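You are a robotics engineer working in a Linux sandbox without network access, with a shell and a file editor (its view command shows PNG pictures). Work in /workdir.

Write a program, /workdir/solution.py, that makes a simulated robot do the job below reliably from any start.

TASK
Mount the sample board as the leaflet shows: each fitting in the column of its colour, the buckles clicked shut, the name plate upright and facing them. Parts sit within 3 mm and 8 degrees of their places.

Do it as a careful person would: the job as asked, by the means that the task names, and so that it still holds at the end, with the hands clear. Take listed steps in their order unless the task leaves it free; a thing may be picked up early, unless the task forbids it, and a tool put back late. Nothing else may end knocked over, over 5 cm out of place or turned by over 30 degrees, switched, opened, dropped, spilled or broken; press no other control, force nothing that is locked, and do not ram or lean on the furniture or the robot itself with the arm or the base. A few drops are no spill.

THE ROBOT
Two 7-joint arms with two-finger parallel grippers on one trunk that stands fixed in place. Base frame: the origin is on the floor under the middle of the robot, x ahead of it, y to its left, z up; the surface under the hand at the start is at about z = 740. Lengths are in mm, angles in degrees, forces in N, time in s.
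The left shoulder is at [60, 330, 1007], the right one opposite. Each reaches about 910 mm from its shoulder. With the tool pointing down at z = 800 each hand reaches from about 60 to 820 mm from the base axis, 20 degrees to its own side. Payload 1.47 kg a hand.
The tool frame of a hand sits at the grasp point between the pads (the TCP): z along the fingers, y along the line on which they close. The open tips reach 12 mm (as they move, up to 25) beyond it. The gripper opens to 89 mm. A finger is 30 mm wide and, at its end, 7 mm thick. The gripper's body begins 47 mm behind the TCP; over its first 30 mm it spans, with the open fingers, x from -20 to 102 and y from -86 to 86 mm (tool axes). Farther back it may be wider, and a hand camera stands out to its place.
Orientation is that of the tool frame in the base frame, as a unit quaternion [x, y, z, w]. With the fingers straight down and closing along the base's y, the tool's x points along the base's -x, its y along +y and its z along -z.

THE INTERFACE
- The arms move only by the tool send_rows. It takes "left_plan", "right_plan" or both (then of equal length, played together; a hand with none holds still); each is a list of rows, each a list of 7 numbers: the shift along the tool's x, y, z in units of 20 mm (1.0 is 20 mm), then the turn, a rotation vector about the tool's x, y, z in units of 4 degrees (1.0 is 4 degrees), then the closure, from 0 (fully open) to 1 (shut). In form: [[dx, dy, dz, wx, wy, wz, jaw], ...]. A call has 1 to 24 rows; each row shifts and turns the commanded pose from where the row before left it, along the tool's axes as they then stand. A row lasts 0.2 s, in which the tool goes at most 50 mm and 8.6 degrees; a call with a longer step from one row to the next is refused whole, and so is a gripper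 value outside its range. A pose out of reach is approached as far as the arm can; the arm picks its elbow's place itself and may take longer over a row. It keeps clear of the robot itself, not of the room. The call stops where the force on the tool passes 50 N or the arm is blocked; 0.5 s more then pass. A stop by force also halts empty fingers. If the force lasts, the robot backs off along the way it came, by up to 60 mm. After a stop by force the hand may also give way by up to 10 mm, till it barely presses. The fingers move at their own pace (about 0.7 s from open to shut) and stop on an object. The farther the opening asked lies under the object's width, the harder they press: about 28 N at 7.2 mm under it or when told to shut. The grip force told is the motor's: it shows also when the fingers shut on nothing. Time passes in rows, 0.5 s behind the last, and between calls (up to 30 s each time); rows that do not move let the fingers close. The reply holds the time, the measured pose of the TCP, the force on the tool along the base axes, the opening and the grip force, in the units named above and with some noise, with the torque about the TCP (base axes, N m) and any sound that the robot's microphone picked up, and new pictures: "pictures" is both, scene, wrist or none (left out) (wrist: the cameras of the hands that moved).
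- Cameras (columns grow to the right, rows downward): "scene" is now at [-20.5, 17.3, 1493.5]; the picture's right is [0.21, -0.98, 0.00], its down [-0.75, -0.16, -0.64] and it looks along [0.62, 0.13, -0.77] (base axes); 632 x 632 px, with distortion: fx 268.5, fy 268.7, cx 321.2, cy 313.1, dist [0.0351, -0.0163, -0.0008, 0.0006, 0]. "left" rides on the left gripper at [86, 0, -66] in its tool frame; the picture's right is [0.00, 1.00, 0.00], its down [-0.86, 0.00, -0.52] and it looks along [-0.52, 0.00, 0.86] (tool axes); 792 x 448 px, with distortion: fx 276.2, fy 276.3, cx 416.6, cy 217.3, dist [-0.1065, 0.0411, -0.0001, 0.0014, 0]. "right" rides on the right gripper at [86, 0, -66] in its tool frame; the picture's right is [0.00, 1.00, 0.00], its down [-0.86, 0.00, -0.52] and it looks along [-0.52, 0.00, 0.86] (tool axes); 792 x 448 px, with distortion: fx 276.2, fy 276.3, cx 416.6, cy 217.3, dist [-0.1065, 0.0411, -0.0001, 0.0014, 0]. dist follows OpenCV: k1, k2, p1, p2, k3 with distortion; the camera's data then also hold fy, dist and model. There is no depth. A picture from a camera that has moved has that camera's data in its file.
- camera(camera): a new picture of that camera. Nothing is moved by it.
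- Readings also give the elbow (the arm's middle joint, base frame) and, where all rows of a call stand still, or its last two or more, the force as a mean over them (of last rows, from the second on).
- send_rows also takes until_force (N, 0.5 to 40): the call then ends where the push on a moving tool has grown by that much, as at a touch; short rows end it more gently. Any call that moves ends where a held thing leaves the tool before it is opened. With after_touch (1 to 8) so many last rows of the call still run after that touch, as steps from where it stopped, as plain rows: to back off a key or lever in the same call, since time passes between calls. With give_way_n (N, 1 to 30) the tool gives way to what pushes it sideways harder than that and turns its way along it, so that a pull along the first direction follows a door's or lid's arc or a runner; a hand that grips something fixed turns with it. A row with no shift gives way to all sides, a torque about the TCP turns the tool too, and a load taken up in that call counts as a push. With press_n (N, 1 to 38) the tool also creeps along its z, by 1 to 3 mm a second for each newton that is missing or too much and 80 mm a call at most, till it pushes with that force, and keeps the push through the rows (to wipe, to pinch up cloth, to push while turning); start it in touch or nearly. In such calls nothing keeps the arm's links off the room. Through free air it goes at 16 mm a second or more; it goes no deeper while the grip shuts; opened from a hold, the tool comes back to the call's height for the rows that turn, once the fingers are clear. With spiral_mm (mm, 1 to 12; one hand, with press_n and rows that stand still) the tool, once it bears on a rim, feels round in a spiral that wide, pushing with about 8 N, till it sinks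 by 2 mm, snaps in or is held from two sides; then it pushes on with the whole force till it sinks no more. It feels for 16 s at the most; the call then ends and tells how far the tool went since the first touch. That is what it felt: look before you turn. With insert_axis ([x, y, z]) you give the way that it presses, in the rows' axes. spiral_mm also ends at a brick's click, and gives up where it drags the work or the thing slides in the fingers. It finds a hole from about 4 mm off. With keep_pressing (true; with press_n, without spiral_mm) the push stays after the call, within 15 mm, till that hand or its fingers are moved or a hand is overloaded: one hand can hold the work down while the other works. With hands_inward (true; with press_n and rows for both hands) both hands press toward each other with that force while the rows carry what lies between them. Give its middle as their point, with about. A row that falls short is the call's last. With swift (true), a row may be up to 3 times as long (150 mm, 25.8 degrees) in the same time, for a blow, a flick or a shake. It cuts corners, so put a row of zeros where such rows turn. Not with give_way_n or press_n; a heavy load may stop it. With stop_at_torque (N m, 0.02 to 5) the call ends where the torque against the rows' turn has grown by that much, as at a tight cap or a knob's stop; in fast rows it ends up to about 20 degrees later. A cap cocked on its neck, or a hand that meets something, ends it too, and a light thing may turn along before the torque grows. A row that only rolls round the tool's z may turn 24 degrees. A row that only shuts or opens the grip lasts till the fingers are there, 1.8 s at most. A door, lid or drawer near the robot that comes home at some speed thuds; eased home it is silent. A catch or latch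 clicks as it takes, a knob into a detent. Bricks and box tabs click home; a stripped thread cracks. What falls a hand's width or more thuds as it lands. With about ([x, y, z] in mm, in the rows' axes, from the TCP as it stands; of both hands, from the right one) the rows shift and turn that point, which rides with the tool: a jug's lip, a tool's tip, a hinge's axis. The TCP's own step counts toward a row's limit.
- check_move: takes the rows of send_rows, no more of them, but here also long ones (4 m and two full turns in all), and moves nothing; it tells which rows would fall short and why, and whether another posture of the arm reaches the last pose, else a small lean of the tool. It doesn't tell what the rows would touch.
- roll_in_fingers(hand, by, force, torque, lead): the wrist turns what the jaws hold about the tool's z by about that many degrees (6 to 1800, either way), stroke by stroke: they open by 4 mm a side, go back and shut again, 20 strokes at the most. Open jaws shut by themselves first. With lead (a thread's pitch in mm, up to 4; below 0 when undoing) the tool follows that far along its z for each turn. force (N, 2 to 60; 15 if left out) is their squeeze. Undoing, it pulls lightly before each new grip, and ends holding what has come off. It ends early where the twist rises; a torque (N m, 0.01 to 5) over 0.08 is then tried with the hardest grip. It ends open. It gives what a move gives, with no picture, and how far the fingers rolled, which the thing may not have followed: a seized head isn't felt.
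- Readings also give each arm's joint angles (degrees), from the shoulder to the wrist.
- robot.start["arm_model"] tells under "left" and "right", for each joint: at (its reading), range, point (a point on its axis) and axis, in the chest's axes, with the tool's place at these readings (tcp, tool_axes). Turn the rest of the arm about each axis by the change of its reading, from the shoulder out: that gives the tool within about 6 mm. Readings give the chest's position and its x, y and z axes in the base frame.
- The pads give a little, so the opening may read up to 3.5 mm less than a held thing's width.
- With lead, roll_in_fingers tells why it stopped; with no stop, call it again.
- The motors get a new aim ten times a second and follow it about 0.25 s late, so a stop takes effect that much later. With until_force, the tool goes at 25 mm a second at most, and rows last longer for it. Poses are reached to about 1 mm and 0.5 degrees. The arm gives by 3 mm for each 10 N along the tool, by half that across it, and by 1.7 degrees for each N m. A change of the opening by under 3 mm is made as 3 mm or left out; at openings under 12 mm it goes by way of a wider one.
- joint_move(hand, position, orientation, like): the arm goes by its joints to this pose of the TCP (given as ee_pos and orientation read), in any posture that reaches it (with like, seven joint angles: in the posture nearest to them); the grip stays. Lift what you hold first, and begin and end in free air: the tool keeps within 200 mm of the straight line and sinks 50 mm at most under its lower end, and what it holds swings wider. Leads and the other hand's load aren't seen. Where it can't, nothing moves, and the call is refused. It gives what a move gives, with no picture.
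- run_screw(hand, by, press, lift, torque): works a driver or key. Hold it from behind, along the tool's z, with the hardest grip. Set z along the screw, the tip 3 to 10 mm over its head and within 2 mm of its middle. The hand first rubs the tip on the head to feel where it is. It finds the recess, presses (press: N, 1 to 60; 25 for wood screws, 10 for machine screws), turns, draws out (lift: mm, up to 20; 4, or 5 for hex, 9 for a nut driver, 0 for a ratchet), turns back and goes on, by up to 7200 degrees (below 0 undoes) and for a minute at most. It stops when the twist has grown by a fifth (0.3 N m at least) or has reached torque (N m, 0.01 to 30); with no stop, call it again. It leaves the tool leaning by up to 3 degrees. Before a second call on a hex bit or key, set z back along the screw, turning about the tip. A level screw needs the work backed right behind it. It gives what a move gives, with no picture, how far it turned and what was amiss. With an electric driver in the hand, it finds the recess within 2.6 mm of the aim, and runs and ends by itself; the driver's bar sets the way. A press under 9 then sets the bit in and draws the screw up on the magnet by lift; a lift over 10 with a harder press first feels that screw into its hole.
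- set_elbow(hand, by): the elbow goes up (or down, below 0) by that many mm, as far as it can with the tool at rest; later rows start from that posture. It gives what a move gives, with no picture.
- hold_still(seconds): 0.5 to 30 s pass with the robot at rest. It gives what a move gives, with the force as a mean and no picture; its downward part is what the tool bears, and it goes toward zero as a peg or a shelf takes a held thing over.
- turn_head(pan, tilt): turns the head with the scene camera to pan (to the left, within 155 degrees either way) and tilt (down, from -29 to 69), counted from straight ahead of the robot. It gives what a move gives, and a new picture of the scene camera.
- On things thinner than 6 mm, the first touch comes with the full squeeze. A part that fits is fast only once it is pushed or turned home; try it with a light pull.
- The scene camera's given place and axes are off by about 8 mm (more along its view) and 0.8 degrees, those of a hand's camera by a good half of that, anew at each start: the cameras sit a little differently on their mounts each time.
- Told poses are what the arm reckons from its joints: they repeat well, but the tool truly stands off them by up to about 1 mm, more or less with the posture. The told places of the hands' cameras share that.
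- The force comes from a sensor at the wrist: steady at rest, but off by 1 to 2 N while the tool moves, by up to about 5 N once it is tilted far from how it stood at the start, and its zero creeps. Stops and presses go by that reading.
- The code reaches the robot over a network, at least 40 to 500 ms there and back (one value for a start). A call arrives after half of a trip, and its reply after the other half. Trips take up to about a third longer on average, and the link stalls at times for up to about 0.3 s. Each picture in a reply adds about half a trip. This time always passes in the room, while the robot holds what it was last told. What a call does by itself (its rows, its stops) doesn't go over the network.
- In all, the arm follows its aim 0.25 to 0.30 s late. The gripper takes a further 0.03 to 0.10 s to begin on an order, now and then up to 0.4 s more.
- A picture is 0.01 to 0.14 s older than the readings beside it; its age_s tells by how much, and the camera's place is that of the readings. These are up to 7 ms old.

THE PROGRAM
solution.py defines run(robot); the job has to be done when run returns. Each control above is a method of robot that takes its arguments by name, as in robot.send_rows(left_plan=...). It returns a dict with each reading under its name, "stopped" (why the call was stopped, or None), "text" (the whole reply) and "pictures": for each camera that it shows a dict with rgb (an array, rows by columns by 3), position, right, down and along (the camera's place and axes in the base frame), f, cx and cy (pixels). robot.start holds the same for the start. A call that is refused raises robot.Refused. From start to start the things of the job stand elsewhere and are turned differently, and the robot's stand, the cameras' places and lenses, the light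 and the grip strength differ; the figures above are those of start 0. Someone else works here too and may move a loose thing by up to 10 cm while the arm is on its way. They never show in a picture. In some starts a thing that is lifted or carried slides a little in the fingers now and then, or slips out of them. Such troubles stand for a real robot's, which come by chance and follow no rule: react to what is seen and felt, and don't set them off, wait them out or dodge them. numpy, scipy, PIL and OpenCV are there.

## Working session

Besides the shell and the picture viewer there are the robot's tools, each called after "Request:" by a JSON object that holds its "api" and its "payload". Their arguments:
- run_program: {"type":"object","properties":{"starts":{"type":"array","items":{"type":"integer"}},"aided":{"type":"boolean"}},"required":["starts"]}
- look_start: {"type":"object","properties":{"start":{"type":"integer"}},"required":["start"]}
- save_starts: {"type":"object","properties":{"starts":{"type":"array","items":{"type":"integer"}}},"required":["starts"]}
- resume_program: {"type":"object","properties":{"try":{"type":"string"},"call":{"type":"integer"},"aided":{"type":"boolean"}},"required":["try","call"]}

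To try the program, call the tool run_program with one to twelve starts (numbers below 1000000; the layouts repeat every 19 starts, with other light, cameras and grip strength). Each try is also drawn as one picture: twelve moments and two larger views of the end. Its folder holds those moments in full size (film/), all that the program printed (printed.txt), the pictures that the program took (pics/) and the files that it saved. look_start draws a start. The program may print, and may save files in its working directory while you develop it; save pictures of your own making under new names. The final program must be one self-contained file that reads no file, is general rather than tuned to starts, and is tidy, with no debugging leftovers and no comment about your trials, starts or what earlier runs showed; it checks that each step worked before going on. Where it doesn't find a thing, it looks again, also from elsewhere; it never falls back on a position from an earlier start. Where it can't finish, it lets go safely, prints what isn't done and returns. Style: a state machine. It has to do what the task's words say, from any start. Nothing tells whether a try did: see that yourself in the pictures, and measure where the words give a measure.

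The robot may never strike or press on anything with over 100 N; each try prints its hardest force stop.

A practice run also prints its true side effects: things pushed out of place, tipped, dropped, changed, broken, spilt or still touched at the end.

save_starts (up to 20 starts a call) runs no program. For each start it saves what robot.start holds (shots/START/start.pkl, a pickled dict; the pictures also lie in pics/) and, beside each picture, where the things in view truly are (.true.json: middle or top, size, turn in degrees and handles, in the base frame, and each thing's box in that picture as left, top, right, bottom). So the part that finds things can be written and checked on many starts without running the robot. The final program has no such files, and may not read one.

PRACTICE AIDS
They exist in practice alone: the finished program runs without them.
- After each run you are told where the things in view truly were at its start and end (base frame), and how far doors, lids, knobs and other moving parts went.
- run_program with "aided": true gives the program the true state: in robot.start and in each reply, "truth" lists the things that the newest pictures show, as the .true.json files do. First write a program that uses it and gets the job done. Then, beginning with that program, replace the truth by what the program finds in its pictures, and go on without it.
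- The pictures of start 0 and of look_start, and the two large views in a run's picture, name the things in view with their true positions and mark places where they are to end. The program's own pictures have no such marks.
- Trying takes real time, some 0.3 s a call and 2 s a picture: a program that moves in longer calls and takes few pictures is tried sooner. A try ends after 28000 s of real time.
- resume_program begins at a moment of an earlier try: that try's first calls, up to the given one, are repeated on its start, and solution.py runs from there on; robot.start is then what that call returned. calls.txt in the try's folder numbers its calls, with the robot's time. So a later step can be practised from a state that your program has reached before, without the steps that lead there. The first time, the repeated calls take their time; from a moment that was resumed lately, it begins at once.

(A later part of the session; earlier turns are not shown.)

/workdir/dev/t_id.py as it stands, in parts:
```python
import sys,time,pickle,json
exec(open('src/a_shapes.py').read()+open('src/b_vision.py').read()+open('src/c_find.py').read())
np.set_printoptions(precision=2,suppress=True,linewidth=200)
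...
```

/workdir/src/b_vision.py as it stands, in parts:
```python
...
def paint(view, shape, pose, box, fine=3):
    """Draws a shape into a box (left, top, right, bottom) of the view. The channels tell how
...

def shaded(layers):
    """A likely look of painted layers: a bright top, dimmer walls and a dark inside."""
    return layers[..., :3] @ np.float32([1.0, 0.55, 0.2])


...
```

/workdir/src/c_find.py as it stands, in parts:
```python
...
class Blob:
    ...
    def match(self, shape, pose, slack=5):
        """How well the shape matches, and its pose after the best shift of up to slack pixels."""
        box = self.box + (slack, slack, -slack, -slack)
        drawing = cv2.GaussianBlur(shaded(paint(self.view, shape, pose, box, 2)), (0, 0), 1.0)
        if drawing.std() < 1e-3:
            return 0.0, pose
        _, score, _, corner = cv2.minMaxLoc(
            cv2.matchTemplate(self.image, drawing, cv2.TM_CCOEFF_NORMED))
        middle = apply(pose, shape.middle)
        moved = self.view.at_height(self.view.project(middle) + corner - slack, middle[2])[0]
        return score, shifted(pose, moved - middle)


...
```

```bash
        ignore = self.markings(view) | self.cover_of_parts(view, [sure] if sure else [], 3)
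        for blob in find_blobs(view, ignore):
            spot = view.at_height(blob.centre, TABLE_Z + 12)[0]
            parts = [p for p in loose if p.colour == blob.colour]
            if parts and resolution(view, spot) > 0.55:
                self.explain(blob, parts, spot)

    def hidden(self, view, part):
        """Whether the leaflet or the plate may stand between the camera and a part."""
        bodies = [self.tall] if len(self.tall) else []
        bodies += [apply(p.pose, p.shape.points) for p in self.parts[:1] if p.pose is not None and p is not part]
        return view.lookup(view.cover(bodies, 2), [part.middle], False)[0]

    def explain(self, blob, parts, spot):
        view = blob.view
        sharpness = resolution(view, spot)
        here = [p for p in parts if p.pose is not None
                and norm(view.project(p.middle) - blob.centre) < 10 * sharpness]
        for part in here:
            if part.trust > 0.9 * sharpness and blob.match(part.shape, part.pose, 2)[0] > 0.93:
                return self.record(view, part, part.pose, part.trust)
        trials = identify(blob, [(p.shape, np.eye(4), p.yaws) for p in parts], self.level(spot))
        scores = []
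        for i in np.argsort([-score for score, _ in trials])[:2]:
            score, pose = trials[i]
            if score > 0.7 and score > max(trial[0] for trial in trials) - 0.06:
                pose, _ = self.refine(view, parts[i], pose, 3)
                scores.append((blob.match(parts[i].shape, pose, 1)[0], parts[i], pose))
        scores.sort(key=lambda entry: -entry[0])
        if not scores or scores[0][0] < 0.88:
            return None
        score, part, pose = scores[0]
        lead = score - scores[1][0] if len(scores) > 1 else 0.06
        trust = sharpness * np.clip(lead / 0.03, 0.3, 1) * np.clip((score - 0.86) / 0.08, 0.3, 1)
        if trust > max([p.trust for p in here if p is not part] + [0.8 * part.trust]):
            for other in here:
                if other is not part:
                    other.lose()
            self.record(view, part, pose, trust)
        return None


def clearance(tool, opening, points):
    """The least distance from the gripper to those points that are higher than its tips."""
    points = points[norm(points[:, :2] - tool[:2, 3], axis=1) < 330]
    tips = apply(tool, [(x, 0, tip_depth(opening)) for x in (-15, 15)])[:, 2].min()
    local = apply(inv(tool), points[points[:, 2] > tips - 0.5])
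    local = local[(np.abs(local[:, 0] - 25) < 120) & (np.abs(local[:, 1]) < 120)]
    if not len(local):
        return 30.0
    boxes = np.array(finger_boxes(opening) + BODY_BOXES)[:, None]
    gaps = np.maximum(np.maximum(boxes[..., ::2] - local, local - boxes[..., 1::2]), 0)
    return min(30.0, np.sqrt((gaps ** 2).sum(-1).min()))
E
cat > src/f_plan.py <<'E'


# ---------------------------------------------------------------- planning

SLIDE_IN = 31.0


class Move:
    """One pick and one putting down of a part."""

    def __init__(self, hand, grip, opening, goal, mounts, cost):
        self.hand, self.grip, self.opening = hand, grip, opening
        self.goal, self.mounts, self.cost = goal, mounts, cost


class Planner:
    def __init__(self, world, hands):
        self.world, self.hands = world, hands

    def room(self, tool, opening, points):
        """The clearance at a tool pose and what its tightness costs."""
        gap = min(clearance(tool, opening, points), clearance(tool, opening, self.world.tall) - 5)
        cost = 0.8 * max(0, 7 - gap) + 0.3 * max(0, 20 - clearance(tool, opening, self.world.tall))
        return gap, cost + 3 * max(0, 8 - clearance(tool, opening, self.world.clutter))

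    def pick(self, hand, part, pose, grip, points):
        """The opening to come down with and the cost, or None if this grip can't be had."""
        tool = pose @ grip.pose
        if not (hand.reaches(tool) and hand.reaches(raised(tool, 25))):
            return None
        options = []
        for play in (6.0, 4.0, 2.5):
            opening = grip.width + 2 * play + 2 * (part.kind == 'buckle prong')
            gap, cost = self.room(tool, opening, points)
            if gap >= 1.0:
                options.append((cost + 0.5 * (6 - play), opening))
            if gap >= 7:
                break
        return min(options, default=None)

    def put(self, hand, part, goal, grip, points, mounts):
        """The cost of putting a part down at goal, or None if it can't be done."""
        tool = goal @ grip.pose
        tools = [tool]
        if mounts and part.kind == 'buckle prong':
            tools.append(goal @ frame(-SLIDE_IN) @ grip.pose)
        if not all(hand.reaches(t) and hand.reaches(raised(t, 25)) for t in tools):
            return None
        gap, cost = self.room(tool, grip.width + 7, points)
        away = 1 + tool[:3, 0] @ self.world.board[:3, 0]
        return cost + away * mounts if gap >= 1.0 else None

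    def mounting(self, part, pose, points, shunned, limit=np.inf):
        """The cheapest move from pose straight to the part's place."""
        best = None
        goals = [self.world.target(part) @ frame(yaw=turn) for turn in part.turns]
        puts = {}
        for grip in sorted(part.grips, key=lambda g: g.cost):
            for hand in self.hands:
                base = grip.cost + shunned.get((hand, grip), 0)
                if base >= limit or (grip.pitch and part.kind == 'buckle prong'):
                    continue
                tool = pose @ grip.pose
                if not hand.reaches(tool):
                    continue
                ways = []
                for goal in goals:
                    key = (hand, grip.width, tuple(np.round((goal @ grip.pose)[:3].ravel(), 2) + 0.0))
                    if key not in puts:
                        puts[key] = self.put(hand, part, goal, grip, points, True)
                    if puts[key] is not None:
                        swing = abs(hand.winding(goal @ grip.pose) - hand.winding(tool))
                        ways.append((base + puts[key] + swing / 200, goal))
                cost, goal = min(ways, key=lambda way: way[0], default=(np.inf, None))
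                cost += 0.5 * hand.parked + abs(hand.winding(tool) - hand.winding(hand.aim)) / 400
                picked = self.pick(hand, part, pose, grip, points) if cost < limit else None
                if picked and cost + picked[0] < limit:
                    limit = cost + picked[0]
                    best = Move(hand, grip, picked[1], goal, True, limit)
        return best

    def free_spots(self, part, points):
        """Poses at which a part can be left for a while, with room for the fingers round it."""
        world = self.world
        local = apply(inv(world.board), CELLS)
        field = (np.abs(local[..., 0] + 50) < 60) & (np.abs(local[..., 1]) < FIELD_HALF[1] - 4)
        mat = world.mat & ~grown(~world.table_top(), 3) & ~world.on_board(CELLS, 12)
        taken = np.zeros(field.shape, bool)
        standing = np.vstack([points[points[:, 2] > world.level(points) + 3], world.tall, world.clutter])
        cells = np.rint((standing[:, :2] - CELLS[0, 0, :2]) / CELL).astype(int)
        cells = cells[np.all((cells >= 0) & (cells < taken.shape), 1)]
        taken[cells[:, 0], cells[:, 1]] = True
        free = (field & ~grown(taken, 1)) | (mat & ~grown(taken, 3))
        spots = []
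        for yaw in (0, 90, 180, 270):
            turn = frame(yaw=heading(world.board) + yaw)
            reach = np.ceil(np.abs(apply(turn, part.shape.points)[:, :2]).max(0) / CELL).astype(int)
            fits = cv2.erode(free.astype(np.uint8), np.ones(2 * reach + 1, np.uint8)) > 0
            for cell in CELLS[::3, ::3][fits[::3, ::3]]:
                spots.append(shifted(turn, (cell[0], cell[1], world.level(cell))))
        return spots

    def relay(self, part, points, shunned, limit):
        """The cheapest move to a spot from which the part can be mounted."""
        picks = []
        for grip in sorted(part.grips, key=lambda g: g.cost):
            for hand in self.hands:
                base = grip.cost + shunned.get((hand, grip), 0) + 8
                if base < min([limit] + [entry[0] + 4 for entry in picks]):
                    picked = self.pick(hand, part, part.pose, grip, points)
                    if picked:
                        picks.append((base + picked[0], hand, grip, picked[1]))
        picks.sort(key=lambda entry: entry[0])
        if not picks or picks[0][0] >= limit:
            return None
        target = self.world.target(part)
        upright = frame(*target[:2, 3], TABLE_Z + 45) @ DOWN
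        mounter = max(self.hands, key=lambda hand: hand.spare_reach(upright))

        def detour(spot):
            over = frame(*spot[:2, 3], TABLE_Z + 45) @ DOWN
            short = sum(max(0, 40 - hand.spare_reach(over)) for hand in (picks[0][1], mounter))
            return (norm(spot[:2, 3] - part.pose[:2, 3]) + norm(spot[:2, 3] - target[:2, 3]) + 10 * short
                    + abs(wrap(heading(spot) - heading(target))) / 3)

        best = None
        for spot in sorted(self.free_spots(part, points), key=detour)[:120:3]:
            for cost, hand, grip, opening in picks[:12]:
                put = self.put(hand, part, spot, grip, points, False) if cost < limit else None
                if put is not None and cost + put < limit:
                    onward = self.mounting(part, spot, points, {}, limit - cost - put)
                    if onward:
                        limit = cost + put + onward.cost
                        best = Move(hand, grip, opening, spot, False, limit)
                    break
            if best and best.cost < picks[0][0] + 4:
                break
        return best

    def plan(self, part, shunned):
        points = self.world.obstacles(part)
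        direct = self.mounting(part, part.pose, points, shunned)
        return self.relay(part, points, shunned, direct.cost if direct else np.inf) or direct

    def route(self, hand, goal):
        """Waypoints from the hand's pose to one above the table, round whatever is tall."""
        start = hand.aim
        way = [raised(start, np.clip(CARRY_Z - start[2, 3], 0, 25))]
        way.append(hand.within_reach(raised(start, max(0, CARRY_Z - start[2, 3]))))
        over = hand.within_reach(raised(goal, max(0, CARRY_Z - goal[2, 3])))
        tall = np.vstack([self.world.tall, self.world.clutter])
        opening = JAW_SPAN * (1 - hand.jaw) if self.world.held is None else hand.opening
        wanted = min(20, *(clearance(pose, opening, tall) - 1 for pose in (way[-1], over)))
        options = []
        for back in (0, 60, 130, 220):
            limit = max(way[-1][0, 3], over[0, 3]) - back
            via = [shifted(pose, (min(0, max(limit, 330) - pose[0, 3]), 0, 0)) for pose in (way[-1], over)]
            via = [pose for pose in via if back and 0 < hand.winding(pose) < 345]
            gap = min(clearance(pose, opening, tall) for pose in hand.through(way[-1], via + [over]))
            options.append((gap, via))
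            if gap >= wanted:
                break
        return way + max(options, key=lambda option: option[0])[1] + [over, goal]

    def viewpoint(self, hand, point, height, windings):
        """A tool pose at about this height with the point well in the camera's view."""
        tall = np.vstack([self.world.tall, self.world.clutter])
        for back in range(0, 200, 30):
            for winding in windings:
                spot = np.array([point[0] - back, point[1], height])
                outward = (spot - hand.shoulder) * (1, 1, 0)
                spot += outward / norm(outward) * max(0, 240 - norm(outward))
                spot = hand.within_reach(frame(*spot) @ DOWN)[:3, 3]
                pose = hand.downward(spot, winding)
                if hand.reaches(pose) and clearance(pose, JAW_SPAN, tall) >= 25:
                    return pose
        return None
E
cat > src/g_job.py <<'E'


# ---------------------------------------------------------------- the job

class Job:
    """The state machine. Each state is a method that returns the next one."""

    def __init__(self, robot):
        self.robot = robot
        readings = dict(robot.start)
        self.hands = [Hand(robot, name, readings) for name in ('left', 'right')]
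        self.world = World()
        self.planner = Planner(self.world, self.hands)
        self.part = self.move = self.held = None
        self.attempts = {part: 0 for part in self.world.parts}
        self.shunned = {}
        self.final_checks = 0

    def run(self):
        state = self.clear_arms
        while state:
            state = state()

    # -- shared steps

    def travel(self, hand, goal):
        for other in self.hands:
            if other is not hand:
                self.park(other)
        return hand.go(*self.planner.route(hand, goal))

    def park(self, hand):
        if not hand.parked:
            hand.go(*self.planner.route(hand, hand.resting_pose()))
            if hand.twisted:
                hand.tidy_posture(hand.resting_pose())
            hand.parked = True

    def nearest_hand(self, point):
        return min(self.hands, key=lambda hand: norm((hand.shoulder - point)[:2]) + 60 * hand.parked)

    def look_at(self, hand, point, height, windings):
        """A view of a point from above, or None if the hand can't get one."""
        pose = self.planner.viewpoint(hand, point, height, windings)
        hand.jaw = 0.0
        return hand.look() if pose is not None and self.travel(hand, pose) else None

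    def board_in(self, view, held=None):
        """The board's pose as this view has it, or None if it doesn't show where it should."""
        hidden = view.hand_mask(6) | self.world.cover_of_parts(view, self.world.parts, 4)
        if held is not None:
            hidden |= view.cover([apply(held, self.part.shape.points)], 6)
        board, share = fit_board(view, self.world.board, hidden, (6, 4, 2.5, 1.5), (1.0, 0.15))
        return board if share > 0.4 else None

    # -- setting up

    def clear_arms(self):
        self.first_views = [hand.view_of(self.robot.start['pictures'][hand.name]) for hand in self.hands]
        for hand in self.hands:
            rest = hand.resting_pose()
            way = rest[:3, 3] - hand.aim[:3, 3]
            count = int(norm(way) / 40) + 1
            turn = wrap(split_turn(rest)[0] - split_turn(hand.aim)[0])
            hand.follow([shifted(hand.aim, way * (i + 1) / count * (1, 0.5, 1)) for i in range(count)])
            hand.tidy_posture(rest)
            hand.parked = True
        return self.find_board

    def find_board(self):
        top = TABLE_Z + BOARD_THICKNESS
        views = self.first_views + [View(self.robot.start['pictures']['scene'])]
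        for pan in (0, 25, -25, None):
            found = [spot_board(view, top, (520, 0), 330, range(-45, 46, 5)) for view in views]
            board, score = max(found, key=lambda entry: entry[1])
            if score > 0.55:
                self.world.board = board
                return self.calibrate
            if pan is not None:
                views = [View(self.robot.turn_head(pan=pan, tilt=55)['pictures']['scene'])]
        return self.finish

    def touch_board(self, hand):
        """Feels the height of the board's plain field with the finger tips."""
        spot = apply(self.world.board, (-72, 48 * hand.side, 0))
        hand.jaw = 1 - 22 / JAW_SPAN
        self.travel(hand, hand.downward((*spot[:2], CARRY_Z), 30))
        if hand.feel((0, 0, -110), 4, 5):
            hand.go(raised(hand.aim, 5))
            if hand.feel((0, 0, -10), 3, 1):
                change = spot[2] + tip_depth(hand.opening) - hand.tool[2, 3]
                hand.lift += change
                hand.aim = raised(hand.aim, change)

    def calibrate(self):
        """Finds each camera's true mount from views of the board all round."""
        world, boards, views = self.world, [], []
        for hand in self.hands:
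            self.touch_board(hand)
            own, sightings = [], []
            for winding, x, y, height in ((15, -30, 40, 900), (95, -40, -40, 930), (175, -20, 0, 880),
                                          (255, -40, 50, 930), (335, 10, -40, 890)):
                view = self.look_at(hand, apply(world.board, (x, y, 0)), height, [winding])
                if view is None:
                    continue
                yaw = heading(world.board)
                rough, _ = spot_board(view, world.board[2, 3], world.board[:2, 3], 40, yaw + np.arange(-4, 5, 2), 0.7)
                board, share = fit_board(view, rough, view.hand_mask(25), (14, 10, 7, 4, 2.5, 1.5), (15, 1.0))
                own.append(view)
                if share > 0.5:
                    sightings.append((view.told, inv(view.pose) @ board))
            if len(sightings) < 3:
                return self.finish
            hand.mount, world.board, _ = solve_mount(sightings, world.board)
            boards.append(world.board)
            first = self.first_views[self.hands.index(hand)]
            first.told = raised(first.told, hand.lift)
            for view in own + [first]:
                view.pose = view.told @ hand.mount
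                world.map_table(view)
                views.append(view)
            world.find_leaflet()
        world.board = nudged(boards[0], difference(boards[1], boards[0]) / 2)
        for view in views:
            world.observe(view)
        return self.survey

    def unseen_points(self, focus):
        """The middles of those patches of the table that no view has shown sharply, nearest first."""
        world = self.world
        wanted = world.table_top() & ~world.sharp
        wanted &= np.min([norm(CELLS - hand.shoulder * (1, 1, 0) - (0, 0, TABLE_Z), axis=-1)
                          for hand in self.hands], 0) < 860
        if world.leaflet is not None:
            local = apply(inv(world.leaflet), CELLS)
            wanted &= (local[..., 0] < 0) | (np.abs(local[..., 1]) > LEAFLET_HALF_WIDTH + 20)
        share = cv2.blur(wanted.astype(np.float32), (21, 21))
        points = CELLS[::8, ::8][share[::8, ::8] > 0.45]
        return points[np.argsort(norm(points - focus, axis=1))]

    def sweep(self, focus, windings, done):
        """Looks over the table, outward from focus, till done() or all of it has been seen."""
        for _ in range(30):
            points = self.unseen_points(focus)
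            if done() or not len(points):
                break
            view = self.look_at(self.nearest_hand(points[0]), points[0], 950, windings)
            self.world.sharp |= norm(CELLS - points[0], axis=-1) < 90
            if view is not None:
                self.world.map_table(view)
                self.world.observe(view)

    def survey(self):
        for hand in self.hands[::-1]:
            self.sweep(np.array([500, 900 * hand.side, TABLE_Z]), (15, 335, 60),
                       lambda: not np.any(hand.side * self.unseen_points(np.zeros(3))[:, 1] > 0))
        self.world.find_leaflet()
        self.world.find_clutter()
        return self.choose

    # -- one part

    def choose(self):
        """Takes up the leaflet's next part."""
        todo = [part for part in self.world.parts if not part.mounted and self.attempts[part] < 12]
        if not todo:
            return self.finish
        if todo[0] is not self.part:
            self.shunned = {}
            for part in self.world.parts:
                part.trust *= 0.8
        self.part = todo[0]
        self.attempts[self.part] += 1
        return self.search if self.part.pose is None else self.approach

    def search(self):
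        part, world = self.part, self.world
        focus = world.board[:3, 3] if part.last_seen is None else part.last_seen
        world.sharp[:] = False
        turn = self.attempts[part] * 100 % 300
        self.sweep(focus, (15 + turn, 15), lambda: part.pose is not None)
        return self.choose

    def approach(self):
        """Comes over the part and looks at it once more."""
        part, world = self.part, self.world
        for _ in range(4):
            move = self.move = self.planner.plan(part, self.shunned)
            if move is None:
                self.attempts[part] += 3
                part.lose()
                return self.choose
            hand = move.hand
            tool = part.pose @ move.grip.pose
            hover = hand.within_reach(raised(tool, CARRY_Z - tool[2, 3]))
            hand.jaw = 1 - max(move.opening, 60) / JAW_SPAN
            if not self.travel(hand, hover):
                return self.shun()
            view = hand.look()
            there = world.track(view, part)
            if not there:
                part.lose()
            world.observe(view, part if there else None)
            if part.pose is None:
                return self.choose
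            miss = difference(part.pose @ move.grip.pose, tool)
            picked = self.planner.pick(hand, part, part.pose, move.grip, world.obstacles(part))
            if picked and norm(miss[:3]) < 8 and abs(miss[5]) < 12:
                move.opening = picked[1]
                return self.grasp
        return self.choose

    def shun(self):
        key = (self.move.hand, self.move.grip)
        self.shunned[key] = self.shunned.get(key, 0) + 6
        return self.choose

    def holding(self):
        return -4.5 < self.move.hand.opening - self.move.grip.width < 2

    def grasp(self):
        part, move, hand = self.part, self.move, self.move.hand
        tool = part.pose @ move.grip.pose
        hand.jaw = 1 - move.opening / JAW_SPAN
        tips = tool[2, 3] - move.grip.pose[2, 3] + part.shape.high[2]
        above = raised(tool, max(25, part.shape.high[2] - move.grip.pose[2, 3] + 38))
        if not hand.go(hand.within_reach(above)):
            return self.shun()
        hand.align(hand.within_reach(above), 0.6, 0.8)
        if hand.feel(tool[:3, 3] - hand.tool[:3, 3], 5, 3):
            hand.go(hand.within_reach(above))
            return self.shun()
        hand.set_opening(0)
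        view = hand.look()
        pose, score = self.world.refine(view, part, part.pose, 5)
        note('grasped', difference(pose, part.pose), score, hand.opening, move.grip.width, inv(hand.tool) @ pose)
        if not self.holding() or score < 0.7:
            hand.set_opening(move.opening)
            hand.go(hand.within_reach(above))
            return self.shun()
        self.held = inv(hand.tool) @ pose
        self.world.held = part
        part.pose = None
        return self.carry

    def dropped(self):
        hand = self.move.hand
        print(f'The {self.part.name} slipped out of the fingers.')
        self.world.held = None
        self.part.lose()
        self.part.last_seen = hand.tool[:3, 3]
        return self.choose

    def carry(self):
        part, move, hand = self.part, self.move, self.move.hand
        goal = move.goal
        if move.mounts and part.kind == 'buckle prong':
            goal = goal @ frame(-SLIDE_IN)
        height = HOLDER_HEIGHT[part.kind] + 6 if move.mounts else 6
        tool = raised(goal, height) @ inv(self.held)
        self.travel(hand, hand.within_reach(raised(tool, 20)))
        if self.holding():
            hand.feel(tool[:3, 3] - hand.tool[:3, 3], 5, 4)
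        if not self.holding():
            return self.dropped()
        if not move.mounts:
            return self.set_down
        return self.slide_in if part.kind == 'buckle prong' else self.seat

    def sight(self):
        """Measures the board and the part in the fingers from one view."""
        part, hand = self.part, self.move.hand
        view = hand.look()
        expected = hand.tool @ self.held
        board = self.board_in(view, expected)
        note('board', None if board is None else difference(board, self.world.board))
        board = self.world.board if board is None else board
        backdrop = [(HOLDERS, board)] + [(p.shape, p.pose) for p in self.world.parts
                                         if p.mounted and norm(p.middle - expected[:3, 3]) < 90]
        freedoms = ON_A_LEVEL[:2] if part.kind == 'cord end' else ON_A_LEVEL
        pose, score = fit_shape(view, part.shape, expected, freedoms, backdrop)
        note('in hand', to_twist(inv(self.held) @ inv(hand.tool) @ pose), score, hand.opening)
        self.held = inv(hand.tool) @ pose
        return view, board

    def let_go(self, pose):
        hand = self.move.hand
        hand.set_opening(self.move.grip.width + 7 + 2 * (self.part.kind == 'buckle prong'))
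        self.world.held = None
        self.part.locate(pose, 1.0)
        hand.go(raised(hand.aim, 25))

    def set_down(self):
        hand = self.move.hand
        bottom = (hand.tool @ self.held)[2, 3]
        hand.feel((0, 0, self.move.goal[2, 3] - bottom - 2), 3, 1.2)
        self.let_go(frame(*(hand.tool @ self.held)[:2, 3], self.move.goal[2, 3], heading(hand.tool @ self.held)))
        return self.choose

    def seat(self):
        part, hand = self.part, self.move.hand
        for attempt in range(3):
            _, board = self.sight()
            goal = board @ inv(self.world.board) @ self.move.goal
            tool = goal @ inv(self.held)
            ok = hand.align(raised(tool, HOLDER_HEIGHT[part.kind] + 3), 0.25, 0.25 if part.kind == 'name plate' else 0.6)
            note('aligned', ok, difference(hand.tool, tool))
            hand.feel((0, 0, tool[2, 3] - hand.tool[2, 3] - 2), 4, 1.2)
            note('seated', difference(hand.tool, tool), hand.force, hand.readings[hand.name + '_moment'])
            if not self.holding():
                return self.dropped()
            if hand.tool[2, 3] - tool[2, 3] < 1.5:
                self.let_go(self.move.goal)
                return self.verify
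            hand.go(raised(tool, HOLDER_HEIGHT[part.kind] + 6))
        return self.finish

    def slide_in(self):
        part, hand = self.part, self.move.hand
        view, board = self.sight()
        housing = next(p for p in self.world.parts if p.kind == 'buckle housing' and p.colour == part.colour)
        shift = board @ inv(self.world.board)
        seen, score = fit_shape(view, housing.shape, shift @ housing.pose, ON_A_LEVEL, [(HOLDERS, board)])
        note('housing', to_twist(inv(board @ housing.place) @ seen), score)
        goal = seen @ inv(housing.place) @ part.place
        tool = goal @ frame(-SLIDE_IN) @ inv(self.held)
        hand.align(raised(tool, 3), 0.3, 0.5)
        hand.feel((0, 0, -5), 3, 1.0)
        note('down', difference(hand.tool, tool), hand.force)
        hand.heard = ''
        hand.feel(goal[:3, 0] * (SLIDE_IN + 6), 25, 1.6)
        note('pushed', difference(hand.tool, goal @ inv(self.held)), hand.force, hand.heard[:1500])
        hand.heard = ''
        hand.feel(goal[:3, 0] * -5, 5, 0.7)
        note('pulled', difference(hand.tool, goal @ inv(self.held)), hand.force, hand.heard[:300])
        self.let_go(self.move.goal)
        return self.verify

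    def verify(self):
        part, hand, world = self.part, self.move.hand, self.world
        hand.go(hand.within_reach(raised(hand.aim, 20)))
        view = hand.look()
        board = self.board_in(view)
        board = world.board if board is None else board
        pose, score = fit_shape(view, part.shape, board @ inv(world.board) @ part.pose, ON_A_LEVEL, [(HOLDERS, board)])
        note('verify', to_twist(inv(board @ inv(world.board) @ part.pose) @ pose), score)
        part.pose = world.board @ inv(board) @ pose
        part.mounted = True
        return self.choose

    def finish(self):
        for hand in self.hands:
            self.park(hand)
        missing = [part.name for part in self.world.parts if not part.mounted]
        print('Not mounted: ' + ', '.join(missing) if missing else 'The board is mounted.')


def run(robot):
    Job(robot).run()
E
cat > src/z_debug.py <<'E'


import pickle, time, traceback
np.set_printoptions(precision=2, suppress=True, linewidth=220)
LOG = {'views': [], 'notes': []}
def note(*a):
    print('   ', *[np.round(to_twist(x), 2) if isinstance(x, np.ndarray) and x.shape == (4, 4) else round(float(x), 3) if isinstance(x, (float, np.floating)) else x for x in a])
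class Spy:
    def __init__(s, r): s.r = r; s.start = r.start; s.Refused = r.Refused; s.n = 0; s.truth = None
    def __getattr__(s, k):
        def call(**kw):
            s.n += 1; rep = getattr(s.r, k)(**kw)
            if rep.get('truth'): s.truth = rep['truth']
            st = rep.get('stopped')
            if st and 'as much as was asked' not in st: print('    STOP', s.n, k, st[:260])
            if 'fell short' in rep.get('text', '') or 'out of reach' in rep.get('text', ''): print('    SHORT', s.n, rep['text'][:300])
            snd = [l for l in rep.get('text', '').split('\n') if 'sound' in l or 'heard' in l]
            if snd: print('    SOUND', s.n, snd)
            return rep
        return call
_look = Hand.look
def _dlook(self):
    v = _look(self); J = JOB
    LOG['views'].append(dict(call=self.robot.n, hand=self.name, state=J.state_name, told=v.told, mount=self.mount, tool=v.tool, opening=v.opening, board=J.world.board,
        part=J.part.name if J.part else None, held=J.held if J.world.held else None, truth=self.robot.truth,
        parts={p.name: (p.pose, p.mounted) for p in J.world.parts}))
    return v
Hand.look = _dlook
def run(robot):
    global JOB
    robot = Spy(robot); J = JOB = Job(robot); state = J.clear_arms
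    try:
        while state:
            J.state_name = state.__name__; t0 = time.process_time(); n0 = robot.n
            nxt = state(); R = J.hands[0].readings
            h = J.move.hand if J.move else J.hands[0]
            if J.state_name != 'choose':
                print(f"[{n0}-{robot.n}] t={R['time_s']:.0f} cpu={time.process_time()-t0:.1f} {J.state_name} {J.part.name if J.part else ''} {h.name} J={np.round(R[h.name+'_joint angles']).astype(int).tolist()}")
            if J.state_name == 'approach' and J.move:
                m = J.move; note('plan', 'mounts' if m.mounts else f'RELAY {m.goal[:3,3]}', 'cost', m.cost, 'gripyaw', round(split_turn(m.grip.pose)[0]), 'pitch', m.grip.pitch, 'open', m.opening, 'facing', J.part.facing, None if J.part.pose is None else J.part.pose)
            if J.state_name == 'survey':
                note('board', J.world.board, 'leaflet', J.world.leaflet, 'clutter', len(J.world.clutter))
                for hd in J.hands: note(hd.name, hd.mount, hd.lift)
                for p in J.world.parts: note(p.name, None if p.pose is None else np.r_[p.pose[:3, 3], heading(p.pose)], p.trust, p.facing)
                LOG['maps'] = (J.world.mat.copy(), J.world.seen.copy(), J.world.clutter, J.world.tall)
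            if STOP_AT and STOP_AT(J): break
            state = nxt
    except Exception:
        traceback.print_exc(); print(traceback.format_exc())
    pickle.dump(LOG, open('log.pkl', 'wb'))
STOP_AT = None
E
cat > build.py <<'E'
import sys,glob
fs=sorted(glob.glob('/workdir/src/[a-y]_*.py'))
s=''.join(open(f).read() for f in fs)
if 'final' not in sys.argv:
    s+=open('/workdir/src/z_debug.py').read()+''.join(a+'\n' for a in sys.argv[1:])
else:
    s=''.join(l for l in s.splitlines(True) if not l.lstrip().startswith('note('))
open('/workdir/solution.py','w').write(s); compile(s,'solution.py','exec'); print(len(s.splitlines()),'lines')
E
python - <<'E'
import re
s=open('/workdir/src/c_find.py').read()
s=s.replace("self._image = np.where(grown(self.mask, 3), image, level).astype(np.float32)","self._image = np.float32(grown(self.mask, 3) * np.maximum(image - level, 0))")
open('/workdir/src/c_find.py','w').write(s)
E
python dev/t_id.py 0 | cut -c1-700; python build.py
```

```text
0 scene spot [585.  65.] 0 0.74 0.2s
0 left spot [590.   72.5] 0 0.81 0.2s fit [590.93  71.04 753.44] -0.16 0.93 0.05
    19 1.5s o.slid 0.97/0.98/0.93(0.83) o.hous 0.98/1.00/0.97(0.87) o.lock 0.99/0.98/0.95(0.93) o.end 0.98/0.98/0.93(0.85) ?o.pron 0.97/0.99/0.90(0.92) o.ring 0.97/0.98/0.92(0.90) p.lock 0.99/0.99/0.96(0.93) ?p.pron 0.96/0.99/0.93(0.86) p.end 0.99/0.99/0.92(0.87) p.hous 0.97/0.98/0.97(0.87) p.ring 0.96/0.98/0.92(0.88) p.slid 0.99/0.98/0.91(0.85) w.ring 0.87/0.88/0.95(0.67) ?w.pron 0.87/0.90/0.95(0.64) w.hous 0.94/0.95/0.98(0.74) w.slid 0.78/0.80/0.93(0.69) w.end 0.92/0.92/0.96(0.84) w.lock 0.92/0.91/0.94(0.90) n.plat 0.96/0.98/0.93(0.00)
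0 right spot [582.5  70. ] 0 0.75 0.2s fit [587.37  72.87 746.27] 0.55 0.9 0.05
    16 1.2s o.slid 0.97/0.98/0.93(0.89) o.hous 0.98/0.99/0.97(0.90) o.lock 0.99/0.99/0.97(0.95) o.end 0.98/0.99/0.94(0.91) o.ring 0.96/0.97/0.92(0.92) ?p.pron 0.96/0.99/0.95(0.80) p.lock 0.99/0.99/0.96(0.95) p.end 0.99/0.99/0.93(0.92) p.hous 0.98/0.99/0.97(0.85) p.ring 0.97/0.98/0.93(0.88) p.slid 0.98/0.99/0.91(0.88) ?w.pron 0.82/0.84/0.96(0.67) w.hous 0.91/0.92/0.98(0.77) w.slid 0.84/0.84/0.96(0.67) w.end 0.91/0.91/0.96(0.81) n.plat 0.96/0.99/0.96(0.00)
1838 lines
```

```bash
cd /workdir && python - <<'E'
s=open('src/b_vision.py').read()
s=s.replace('''def shaded(layers):
    """A likely look of painted layers: a bright top, dimmer walls and a dark inside."""
    return layers[..., :3] @ np.float32([1.0, 0.55, 0.2])
''','''def shaded(layers, colour):
    """A likely look of painted layers: a bright top, dimmer walls and a dark inside."""
    return layers[..., :3] @ np.float32((1, 0.25, 0) if colour == 'white' else (1, 0.55, 0.2))
''')
open('src/b_vision.py','w').write(s)
s=open('src/c_find.py').read()
s=s.replace("drawing = cv2.GaussianBlur(shaded(paint(self.view, shape, pose, box, 2)), (0, 0), 1.0)","drawing = shaded(paint(self.view, shape, pose, box, 2), self.colour)\n        drawing = cv2.GaussianBlur(drawing, (0, 0), 1.0)")
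open('src/c_find.py','w').write(s)
E
python dev/t_id.py 0 2 8 13 16 | grep -o " [?!]*w\.[a-z]* [0-9./()]*" | tr '\n' ' '; python build.py
```

```text
 w.ring 0.89/0.93/0.95(0.67)  ?w.pron 0.88/0.92/0.95(0.64)  w.hous 0.94/0.96/0.98(0.72)  w.slid 0.82/0.85/0.93(0.69)  w.end 0.93/0.94/0.96(0.88)  w.lock 0.91/0.90/0.94(0.89)  ?w.pron 0.85/0.89/0.96(0.67)  w.hous 0.93/0.95/0.98(0.76)  w.slid 0.88/0.90/0.96(0.69)  w.end 0.90/0.92/0.96(0.85)  w.hous 0.93/0.97/0.98(0.71)  ?w.pron 0.86/0.91/0.95(0.63)  w.end 0.88/0.89/0.95(0.81)  w.slid 0.85/0.86/0.90(0.66)  w.lock 0.91/0.92/0.94(0.90)  w.ring 0.88/0.89/0.91(0.71)  ?w.pron 0.87/0.96/0.97(0.69)  w.slid 0.96/0.97/0.98(0.70)  w.lock 0.96/0.96/0.98(0.94)  w.ring 0.91/0.94/0.97(0.76)  w.hous 0.98/0.99/0.99(0.70)  ?w.pron 0.97/0.98/0.98(0.69)  w.end 0.97/0.98/0.98(0.91)  w.ring 0.96/0.98/0.98(0.74)  w.ring 0.95/0.97/0.98(0.72)  w.hous 0.95/0.99/0.99(0.70)  ?w.pron 0.95/0.97/0.98(0.64)  w.end 0.96/0.97/0.98(0.89)  w.lock 0.96/0.96/0.98(0.93)  w.ring 0.96/0.97/0.98(0.73)  w.slid 0.96/0.99/0.99(0.71)  ?w.pron 0.94/0.97/0.98(0.78)  w.end 0.92/0.93/0.95(0.00)  w.lock 0.99/0.99/0.99(0.97)  w.ring 0.96/0.98/0.97(0.81)  w.hous 0.97/0.99/1.00(0.68)  ?w.pron 0.92/0.98/0.98(0.61)  w.end 0.93/0.94/0.97(0.67)  w.ring 0.96/0.98/0.99(0.74)  ?w.pron 0.68/0.89/0.84(0.63)  w.slid 0.90/0.94/0.96(0.62)  w.lock 0.91/0.90/0.96(0.87)  w.ring 0.90/0.92/0.94(0.72) 1839 lines
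```

Request:
{"api": "run_program", "payload": {"starts": [0], "aided": true}}

```text
start 0: the program ran to its end; ended at 1625 s after 926 calls; force stops 3, the hardest at 68 N; side effects: sb white slider is still touched; picture: runs/006_start0/film.png
truly, at the start (base frame, mm): orange buckle housing middle [477.0, 431.0, 746.0], turned -107.0 degrees; orange strap slider middle [426.0, 332.0, 744.0], turned 161.0 degrees; orange strap ring middle [668.0, 524.0, 744.0], turned -119.0 degrees; orange barrel lock middle [507.0, -223.0, 755.0], turned -119.0 degrees; orange cord end middle [534.0, -317.0, 749.0], turned -10.0 degrees; purple buckle housing middle [579.0, -135.0, 746.0], turned -106.0 degrees; purple strap slider middle [737.0, 325.0, 744.0], turned 31.0 degrees; purple strap ring middle [595.0, 542.0, 744.0], turned 32.0 degrees; purple barrel lock middle [416.0, 3.0, 755.0], turned -158.0 degrees; purple cord end middle [553.0, -282.0, 749.0], turned 176.0 degrees; white buckle housing middle [528.0, 351.0, 746.0], turned -81.0 degrees; white strap slider middle [597.0, -217.0, 744.0], turned -152.0 degrees; white strap ring middle [463.0, 551.0, 744.0], turned -149.0 degrees; white barrel lock middle [762.0, -338.0, 755.0], turned 156.0 degrees; white cord end middle [596.0, 271.0, 749.0], turned -1.0 degrees; name plate middle [736.0, -223.0, 756.0], turned 167.0 degrees
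truly, at the end (base frame, mm): orange buckle housing middle [477.0, 431.0, 746.0], turned -107.0 degrees; orange strap slider middle [426.0, 332.0, 744.0], turned 161.0 degrees; orange strap ring middle [635.0, 165.0, 760.0], turned -89.0 degrees; orange barrel lock middle [505.0, -222.0, 755.0], turned -119.0 degrees; orange cord end middle [680.0, 143.0, 765.0], turned 125.0 degrees; purple buckle housing middle [579.0, -135.0, 746.0], turned -106.0 degrees; purple strap slider middle [737.0, 325.0, 744.0], turned 31.0 degrees; purple strap ring middle [636.0, 70.0, 760.0], turned -91.0 degrees; purple barrel lock middle [411.0, 0.0, 755.0], turned -158.0 degrees; purple cord end middle [680.0, 48.0, 765.0], turned 71.0 degrees; white buckle housing middle [528.0, 351.0, 746.0], turned -81.0 degrees; white strap slider middle [340.0, -470.0, 929.0], turned 23.0 degrees; white strap ring middle [637.0, -25.0, 760.0], turned -90.0 degrees; white barrel lock middle [761.0, -342.0, 755.0], turned 156.0 degrees; white cord end middle [594.0, 275.0, 749.0], turned -1.0 degrees; name plate middle [708.0, 70.0, 773.0], turned -90.0 degrees
53 34.0
    aligned True [ 0.18 -0.1   9.26 -0.22  0.3   0.27]
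    seated [ 0.08  0.2   0.26 -0.22  0.3   0.16] [0.8 0.3 0.9] [-0.01, 0.11, 0.02]
[875-882] t=1548 cpu=0.1 seat orange strap ring left J=[-8, 38, 29, 96, -22, 52, -150]
    verify [ 0.28  0.52 -0.   -0.    0.    0.82] 0.831
[882-884] t=1550 cpu=0.1 verify orange strap ring left J=[-9, 36, 30, 95, -21, 54, -150]
[884-887] t=1558 cpu=0.3 approach white strap slider right J=[18, 23, -7, 108, 4, 49, -108]
    plan mounts cost 1.806 gripyaw 180 pitch 0 open 58.0 facing 0.0 [ 595.41 -218.15  740.      0.      0.    117.53]
    grasped [-1.23  0.75  0.    0.    0.   -0.17] 0.695 45.9 46.0 [   0.88   -0.37   25.18 -179.78   -0.19    0.21]
[887-893] t=1567 cpu=0.1 grasp white strap slider right J=[17, 28, -6, 110, 4, 42, -108]
[893-896] t=1575 cpu=0.1 approach white strap slider right J=[45, 27, -36, 108, 20, 51, 60]
    plan mounts cost 2.573 gripyaw 0 pitch 0 open 58.0 facing 0.0 [ 594.38 -218.76  740.      0.      0.    117.26]
    grasped [-0.17 -0.44  0.    0.    0.   -0.24] 0.851 45.9 46.0 [  0.59   0.27  24.68  -0.08 179.8   -0.19]
[896-900] t=1581 cpu=0.1 grasp white strap slider right J=[42, 36, -32, 110, 28, 42, 56]
[900-903] t=1592 cpu=0.0 carry white strap slider right J=[22, 40, 10, 91, -8, 50, -145]
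    board [-0.32 -0.48 -0.16  0.03  0.08 -0.04]
    in hand [-0.12 -0.46  0.   -0.01 -0.   -0.8 ] 0.476 45.9
    aligned True [ 0.05 -0.17 10.82 -0.03 -0.04 -0.05]
    seated [-0.25  0.23  7.42 -0.03 -0.04 -0.05] [-1.2 -0.8  0.3] [0.12, -0.08, -0.01]
    board [-0.16 -0.5   0.17  0.02  0.08 -0.03]
    in hand [ 0.6  -0.3   0.   -0.   -0.    0.27] 0.658 45.9
    aligned True [ 0.19  0.05 10.98  0.09 -0.27 -0.02]
    seated [ 0.09  0.25  7.18 -0.03 -0.16 -0.14] [-1.  -0.9  0.2] [0.14, -0.09, 0.0]
    board [-0.3  -0.45 -0.17  0.02  0.05 -0.03]
    in hand [-0.71 -0.16  0.   -0.    0.   -0.25] 0.654 45.9
    aligned True [ 0.13 -0.18 11.21 -0.02  0.21 -0.39]
    seated [-0.07 -0.18  7.51 -0.14  0.21 -0.39] [-1.3 -1.1 -0.1] [0.15, -0.09, -0.01]
[903-924] t=1618 cpu=0.3 seat white strap slider right J=[21, 40, 11, 90, -9, 51, -145]
Not mounted: white barrel lock, purple barrel lock, orange barrel lock, white cord end, white strap slider, purple strap slider, orange strap slider, white buckle housing, purple buckle housing, orange buckle housing, white buckle prong, purple buckle prong, orange buckle prong
[924-926] t=1625 cpu=0.0 finish white strap slider right J=[-13, -31, -13, 148, -7, 63, -133]
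```

```bash
cd /workdir && cut -c1-210 runs/006_start0/printed.txt | head -95
```

```text
[0-4] t=10 cpu=0.0 clear_arms  left J=[-26, -30, -1, 148, 0, 62, -140]
[4-4] t=10 cpu=0.8 find_board  left J=[-26, -30, -1, 148, 0, 62, -140]
[4-35] t=88 cpu=4.2 calibrate  left J=[-26, -30, -1, 148, -1, 63, -140]
    STOP 38 send_rows stopped in row 1 (right hand): the force on the tool passed its limit at 68 N (the readings are from after the stop); the commanded pose is now the measured one
    STOP 39 send_rows stopped in row 4 (right hand): the force on the tool passed its limit at 50 N (the readings are from after the stop); the commanded pose is now the measured one
    STOP 40 send_rows stopped in row 6 (right hand): the force on the tool passed its limit at 50 N (the readings are from after the stop); the commanded pose is now the measured one
[35-64] t=149 cpu=2.7 survey  left J=[-17, 54, 2, 38, -2, 87, -164]
    board [587.04  69.52 756.     0.     0.     0.04] leaflet [820.44 169.38 740.     0.     0.    -8.96] clutter 928
    left [-1.51 -1.16 -2.92  0.21  0.06 -0.15] -0.02
    right [ 0.94  1.87 -8.93 -0.13 -0.55  0.38] 0.38
    name plate [ 735.12 -223.68  740.   -102.66] 0.953 845.097
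    white barrel lock [ 760.45 -339.74  740.   -102.26] 0.904 0.146
    purple barrel lock [415.73   2.53 740.   120.71] 1.022 0.033
    orange barrel lock [ 506.39 -224.13  740.    173.12] 1.008 0.03
    white cord end [595.19 272.09 740.     0.  ] 0.905 0.0
    purple cord end [ 552.11 -283.25  740.      0.  ] 1.012 0.0
    orange cord end [ 532.71 -318.05  740.      0.  ] 0.995 0.0
    white strap ring [462.26 550.46 740.   -58.75] 0.957 0.0
    purple strap ring [594.45 542.21 740.   120.73] 0.915 0.0
    orange strap ring [667.03 524.27 740.   -29.04] 1.021 0.0
    white strap slider [ 595.44 -218.62  740.    117.79] 0.985 0.0
    purple strap slider [736.05 326.76 740.   120.46] 0.868 0.0
    orange strap slider [425.1  331.85 740.    70.55] 0.836 0.0
    white buckle housing [526.89 349.14 740.     9.04] 0.77 0.0
    purple buckle housing [ 578.05 -135.55  740.    -15.41] 0.878 0.0
    orange buckle housing [476.8  431.45 740.   -16.83] 0.929 0.0
    white buckle prong [470.58 268.74 740.     3.05] 0.932 0.0
    purple buckle prong [ 434.39 -176.1   740.      7.18] 0.892 0.0
    orange buckle prong [ 652.54 -302.44  740.     17.63] 0.926 0.0
[64-67] t=158 cpu=0.4 approach name plate right J=[14, 52, -9, 61, 8, 68, -162]
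    plan RELAY [535.  -5. 756.] cost 9.342 gripyaw 90 pitch 0 open 22.0 facing 845.097 [ 734.91 -223.5   740.     -0.     -0.   -103.13]
    grasped [ 0.82 -1.78  0.    0.    0.   -0.26] 0.593 9.9 10.0 [  -0.86   -0.73   38.59  127.3  -126.9     0.08]
[67-75] t=171 cpu=0.1 grasp name plate right J=[15, 54, -10, 64, 9, 63, -162]
[75-78] t=178 cpu=0.4 approach name plate right J=[29, 57, -38, 60, 33, 72, 8]
    plan RELAY [535.  -5. 756.] cost 9.78 gripyaw 270 pitch 0 open 22.0 facing 845.097 [ 734.45 -225.48  740.     -0.     -0.   -103.28]
    grasped [ 0.22 -0.92  0.    0.    0.    0.08] 0.66 9.9 10.0 [ -0.64   1.16  39.88 127.3  127.01   0.22]
[78-86] t=191 cpu=0.1 grasp name plate right J=[30, 59, -38, 63, 35, 68, 7]
[86-89] t=199 cpu=0.3 approach name plate right J=[16, 46, -10, 71, 8, 64, -161]
    plan RELAY [535.  -5. 756.] cost 13.78 gripyaw 90 pitch 0 open 22.0 facing 845.097 [ 734.84 -225.99  740.     -0.     -0.   -103.31]
    grasped [ 0.99 -1.38  0.    0.    0.   -0.09] 0.509 9.9 10.0 [ -21.05   -1.29   38.6  -127.32  127.17   -0.39]
[89-98] t=211 cpu=0.1 grasp name plate right J=[17, 49, -11, 72, 9, 60, -162]
[98-101] t=219 cpu=0.4 approach name plate right J=[34, 54, -42, 69, 34, 70, 6]
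    plan RELAY [535.  -5. 756.] cost 13.78 gripyaw 270 pitch 0 open 22.0 facing 845.097 [ 734.12 -226.8   740.     -0.     -0.   -103.22]
    grasped [ 0.35 -1.32  0.    0.    0.   -0.16] 0.743 9.9 10.0 [  20.24    1.19   39.33 -127.3  -127.18   -0.39]
[101-105] t=226 cpu=0.1 grasp name plate right J=[33, 58, -38, 71, 36, 63, 5]
[105-107] t=232 cpu=0.0 carry name plate right J=[55, 32, -24, 105, 17, 46, -68]
[107-110] t=236 cpu=0.0 set_down name plate right J=[55, 30, -25, 105, 16, 48, -68]
[110-115] t=248 cpu=0.3 approach name plate left J=[10, 32, 29, 98, -18, 54, -43]
    plan mounts cost 1.778 gripyaw 90 pitch 0 open 22.0 facing 845.097 [533.7   -4.74 756.     0.     0.    -0.2 ]
    grasped [-0.26 -0.38  0.    0.    0.   -0.35] 0.653 9.9 10.0 [   0.52    0.68   39.48  127.01 -127.22    0.36]
[115-122] t=258 cpu=0.1 grasp name plate left J=[11, 33, 28, 100, -19, 52, -43]
[122-125] t=266 cpu=0.1 approach name plate left J=[38, 28, -3, 100, 2, 52, 123]
    plan mounts cost 1.516 gripyaw 270 pitch 0 open 22.0 facing 845.097 [533.54  -4.81 756.     0.     0.    -0.63]
    grasped [-0.89 -0.23  0.    0.    0.   -0.36] 0.514 9.9 10.0 [ -0.31  -0.31  39.38 127.09 127.3    0.36]
[125-133] t=277 cpu=0.1 grasp name plate left J=[38, 30, -3, 101, 2, 49, 123]
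[133-135] t=280 cpu=0.2 approach name plate left J=[37, 26, -4, 103, 2, 51, 122]
    plan mounts cost 5.067 gripyaw 270 pitch 0 open 22.0 facing 845.097 [532.68  -4.78 756.     0.     0.    -0.94]
    grasped [-0.57 -0.6   0.    0.    0.    0.11] 0.438 9.9 10.0 [-20.91  -0.34  39.16 127.28 126.95   0.36]
[135-142] t=290 cpu=0.1 grasp name plate left J=[37, 28, -4, 104, 2, 48, 121]
[142-144] t=292 cpu=0.1 approach name plate left J=[40, 30, -3, 97, 2, 53, 124]
    plan mounts cost 5.071 gripyaw 270 pitch 0 open 22.0 facing 845.097 [532.31  -4.55 756.     0.     0.    -0.91]
    grasped [-0.03  0.01  0.    0.    0.   -0.05] 0.627 9.9 10.0 [ 19.64  -0.25  38.89 127.13 127.1    0.36]
[144-151] t=302 cpu=0.1 grasp name plate left J=[40, 32, -3, 98, 2, 51, 124]
[151-154] t=310 cpu=0.1 approach name plate left J=[12, 34, 30, 96, -20, 55, -42]
    plan mounts cost 5.513 gripyaw 90 pitch 0 open 22.0 facing 845.097 [532.02  -5.02 756.     0.     0.    -1.06]
    grasped [-0.09 -0.13  0.    0.    0.   -0.2 ] 0.491 9.9 10.0 [ -20.34    0.37   39.38  127.41 -127.14    0.  ]
[154-162] t=321 cpu=0.1 grasp name plate left J=[13, 35, 29, 96, -21, 54, -42]
[162-164] t=323 cpu=0.1 approach name plate left J=[8, 30, 30, 102, -18, 53, -46]
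    plan mounts cost 5.069 gripyaw 90 pitch 0 open 22.0 facing 845.097 [531.95  -4.6  756.     0.     0.    -1.33]
    grasped [-0.35 -0.36  0.    0.    0.    0.1 ] 0.733 9.9 10.0 [  20.28    0.44   39.18  127.2  -127.36   -0.  ]
[164-169] t=331 cpu=0.1 grasp name plate left J=[9, 34, 28, 104, -21, 47, -44]
[169-171] t=336 cpu=0.0 carry name plate left J=[8, 58, 23, 58, -20, 67, -61]
    board [-0.06  0.37  0.23  0.07  0.03  0.07]
    in hand [-0.25  0.13  0.    0.    0.   -0.08] 0.395 9.9
    aligned True [ 0.05  0.09 11.2   0.17 -0.11 -0.12]
    seated [ 0.25  0.09  0.8  -0.07 -0.03 -0.12] [0.6 0.1 0.8] [-0.02, 0.1, 0.01]
[171-177] t=345 cpu=0.1 seat name plate left J=[8, 57, 22, 58, -20, 68, -61]
    verify [ 0.35  0.45 -0.    0.   -0.   -0.1 ] 0.784
[177-179] t=348 cpu=0.1 verify name plate left J=[8, 56, 23, 57, -20, 71, -62]
[179-183] t=358 cpu=0.3 approach white barrel lock right J=[-4, 58, 7, 49, -6, 73, -76]
    plan mounts cost 1.023 gripyaw 0 pitch 0 open 28.0 facing 0.146 [ 761.49 -338.42  740.     -0.     -0.   -102.26]
    grasped [-0.9  -0.23  0.    0.    0.    0.  ] 0.35 15.8 16 [ -0.92  -1.41  34.58  -0.27 179.77  -0.17]
[183-191] t=370 cpu=0.1 grasp white barrel lock right J=[-4, 60, 7, 52, -7, 68, -75]
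[191-194] t=375 cpu=0.1 approach white barrel lock right J=[-5, 58, 10, 50, -9, 72, -90]
    plan mounts cost 1.217 gripyaw 15 pitch 0 open 28.0 facing 0.146 [ 761.2  -338.75  740.     -0.     -0.   -102.26]
    grasped [ 0.81 -0.89  0.    0.    0.    0.  ] 0.368 15.5 16 [  -1.19    0.85   35.28   23.52 -178.46   -0.  ]
[194-202] t=388 cpu=0.1 grasp white barrel lock right J=[-5, 60, 10, 52, -9, 69, -90]
[202-205] t=396 cpu=0.3 approach white barrel lock right J=[8, 59, -20, 50, 18, 74, 95]
    plan mounts cost 1.756 gripyaw 180 pitch 0 open 28.0 facing 0.146 [ 760.46 -339.23  740.     -0.     -0.   -102.26]
    grasped [0.21 0.97 0.   0.   0.   0.  ] 0.408 15.8 16 [ -1.04   0.15  34.58 179.84   0.13  -0.03]
[205-212] t=406 cpu=0.1 grasp white barrel lock right J=[9, 60, -19, 54, 18, 69, 94]
[212-214] t=409 cpu=0.1 approach white barrel lock right J=[7, 58, -17, 50, 15, 73, 81]
    plan mounts cost 2.117 gripyaw 195 pitch 0 open 28.0 facing 0.146 [ 760.34 -339.65  740.     -0.     -0.   -102.26]
    grasped [-0.09  1.    0.    0.    0.    0.  ] 0.416 15.5 16 [ -0.83   0.77  36.08 178.21  23.49   0.09]
[214-220] t=418 cpu=0.0 grasp white barrel lock right J=[8, 60, -17, 54, 16, 68, 80]
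```

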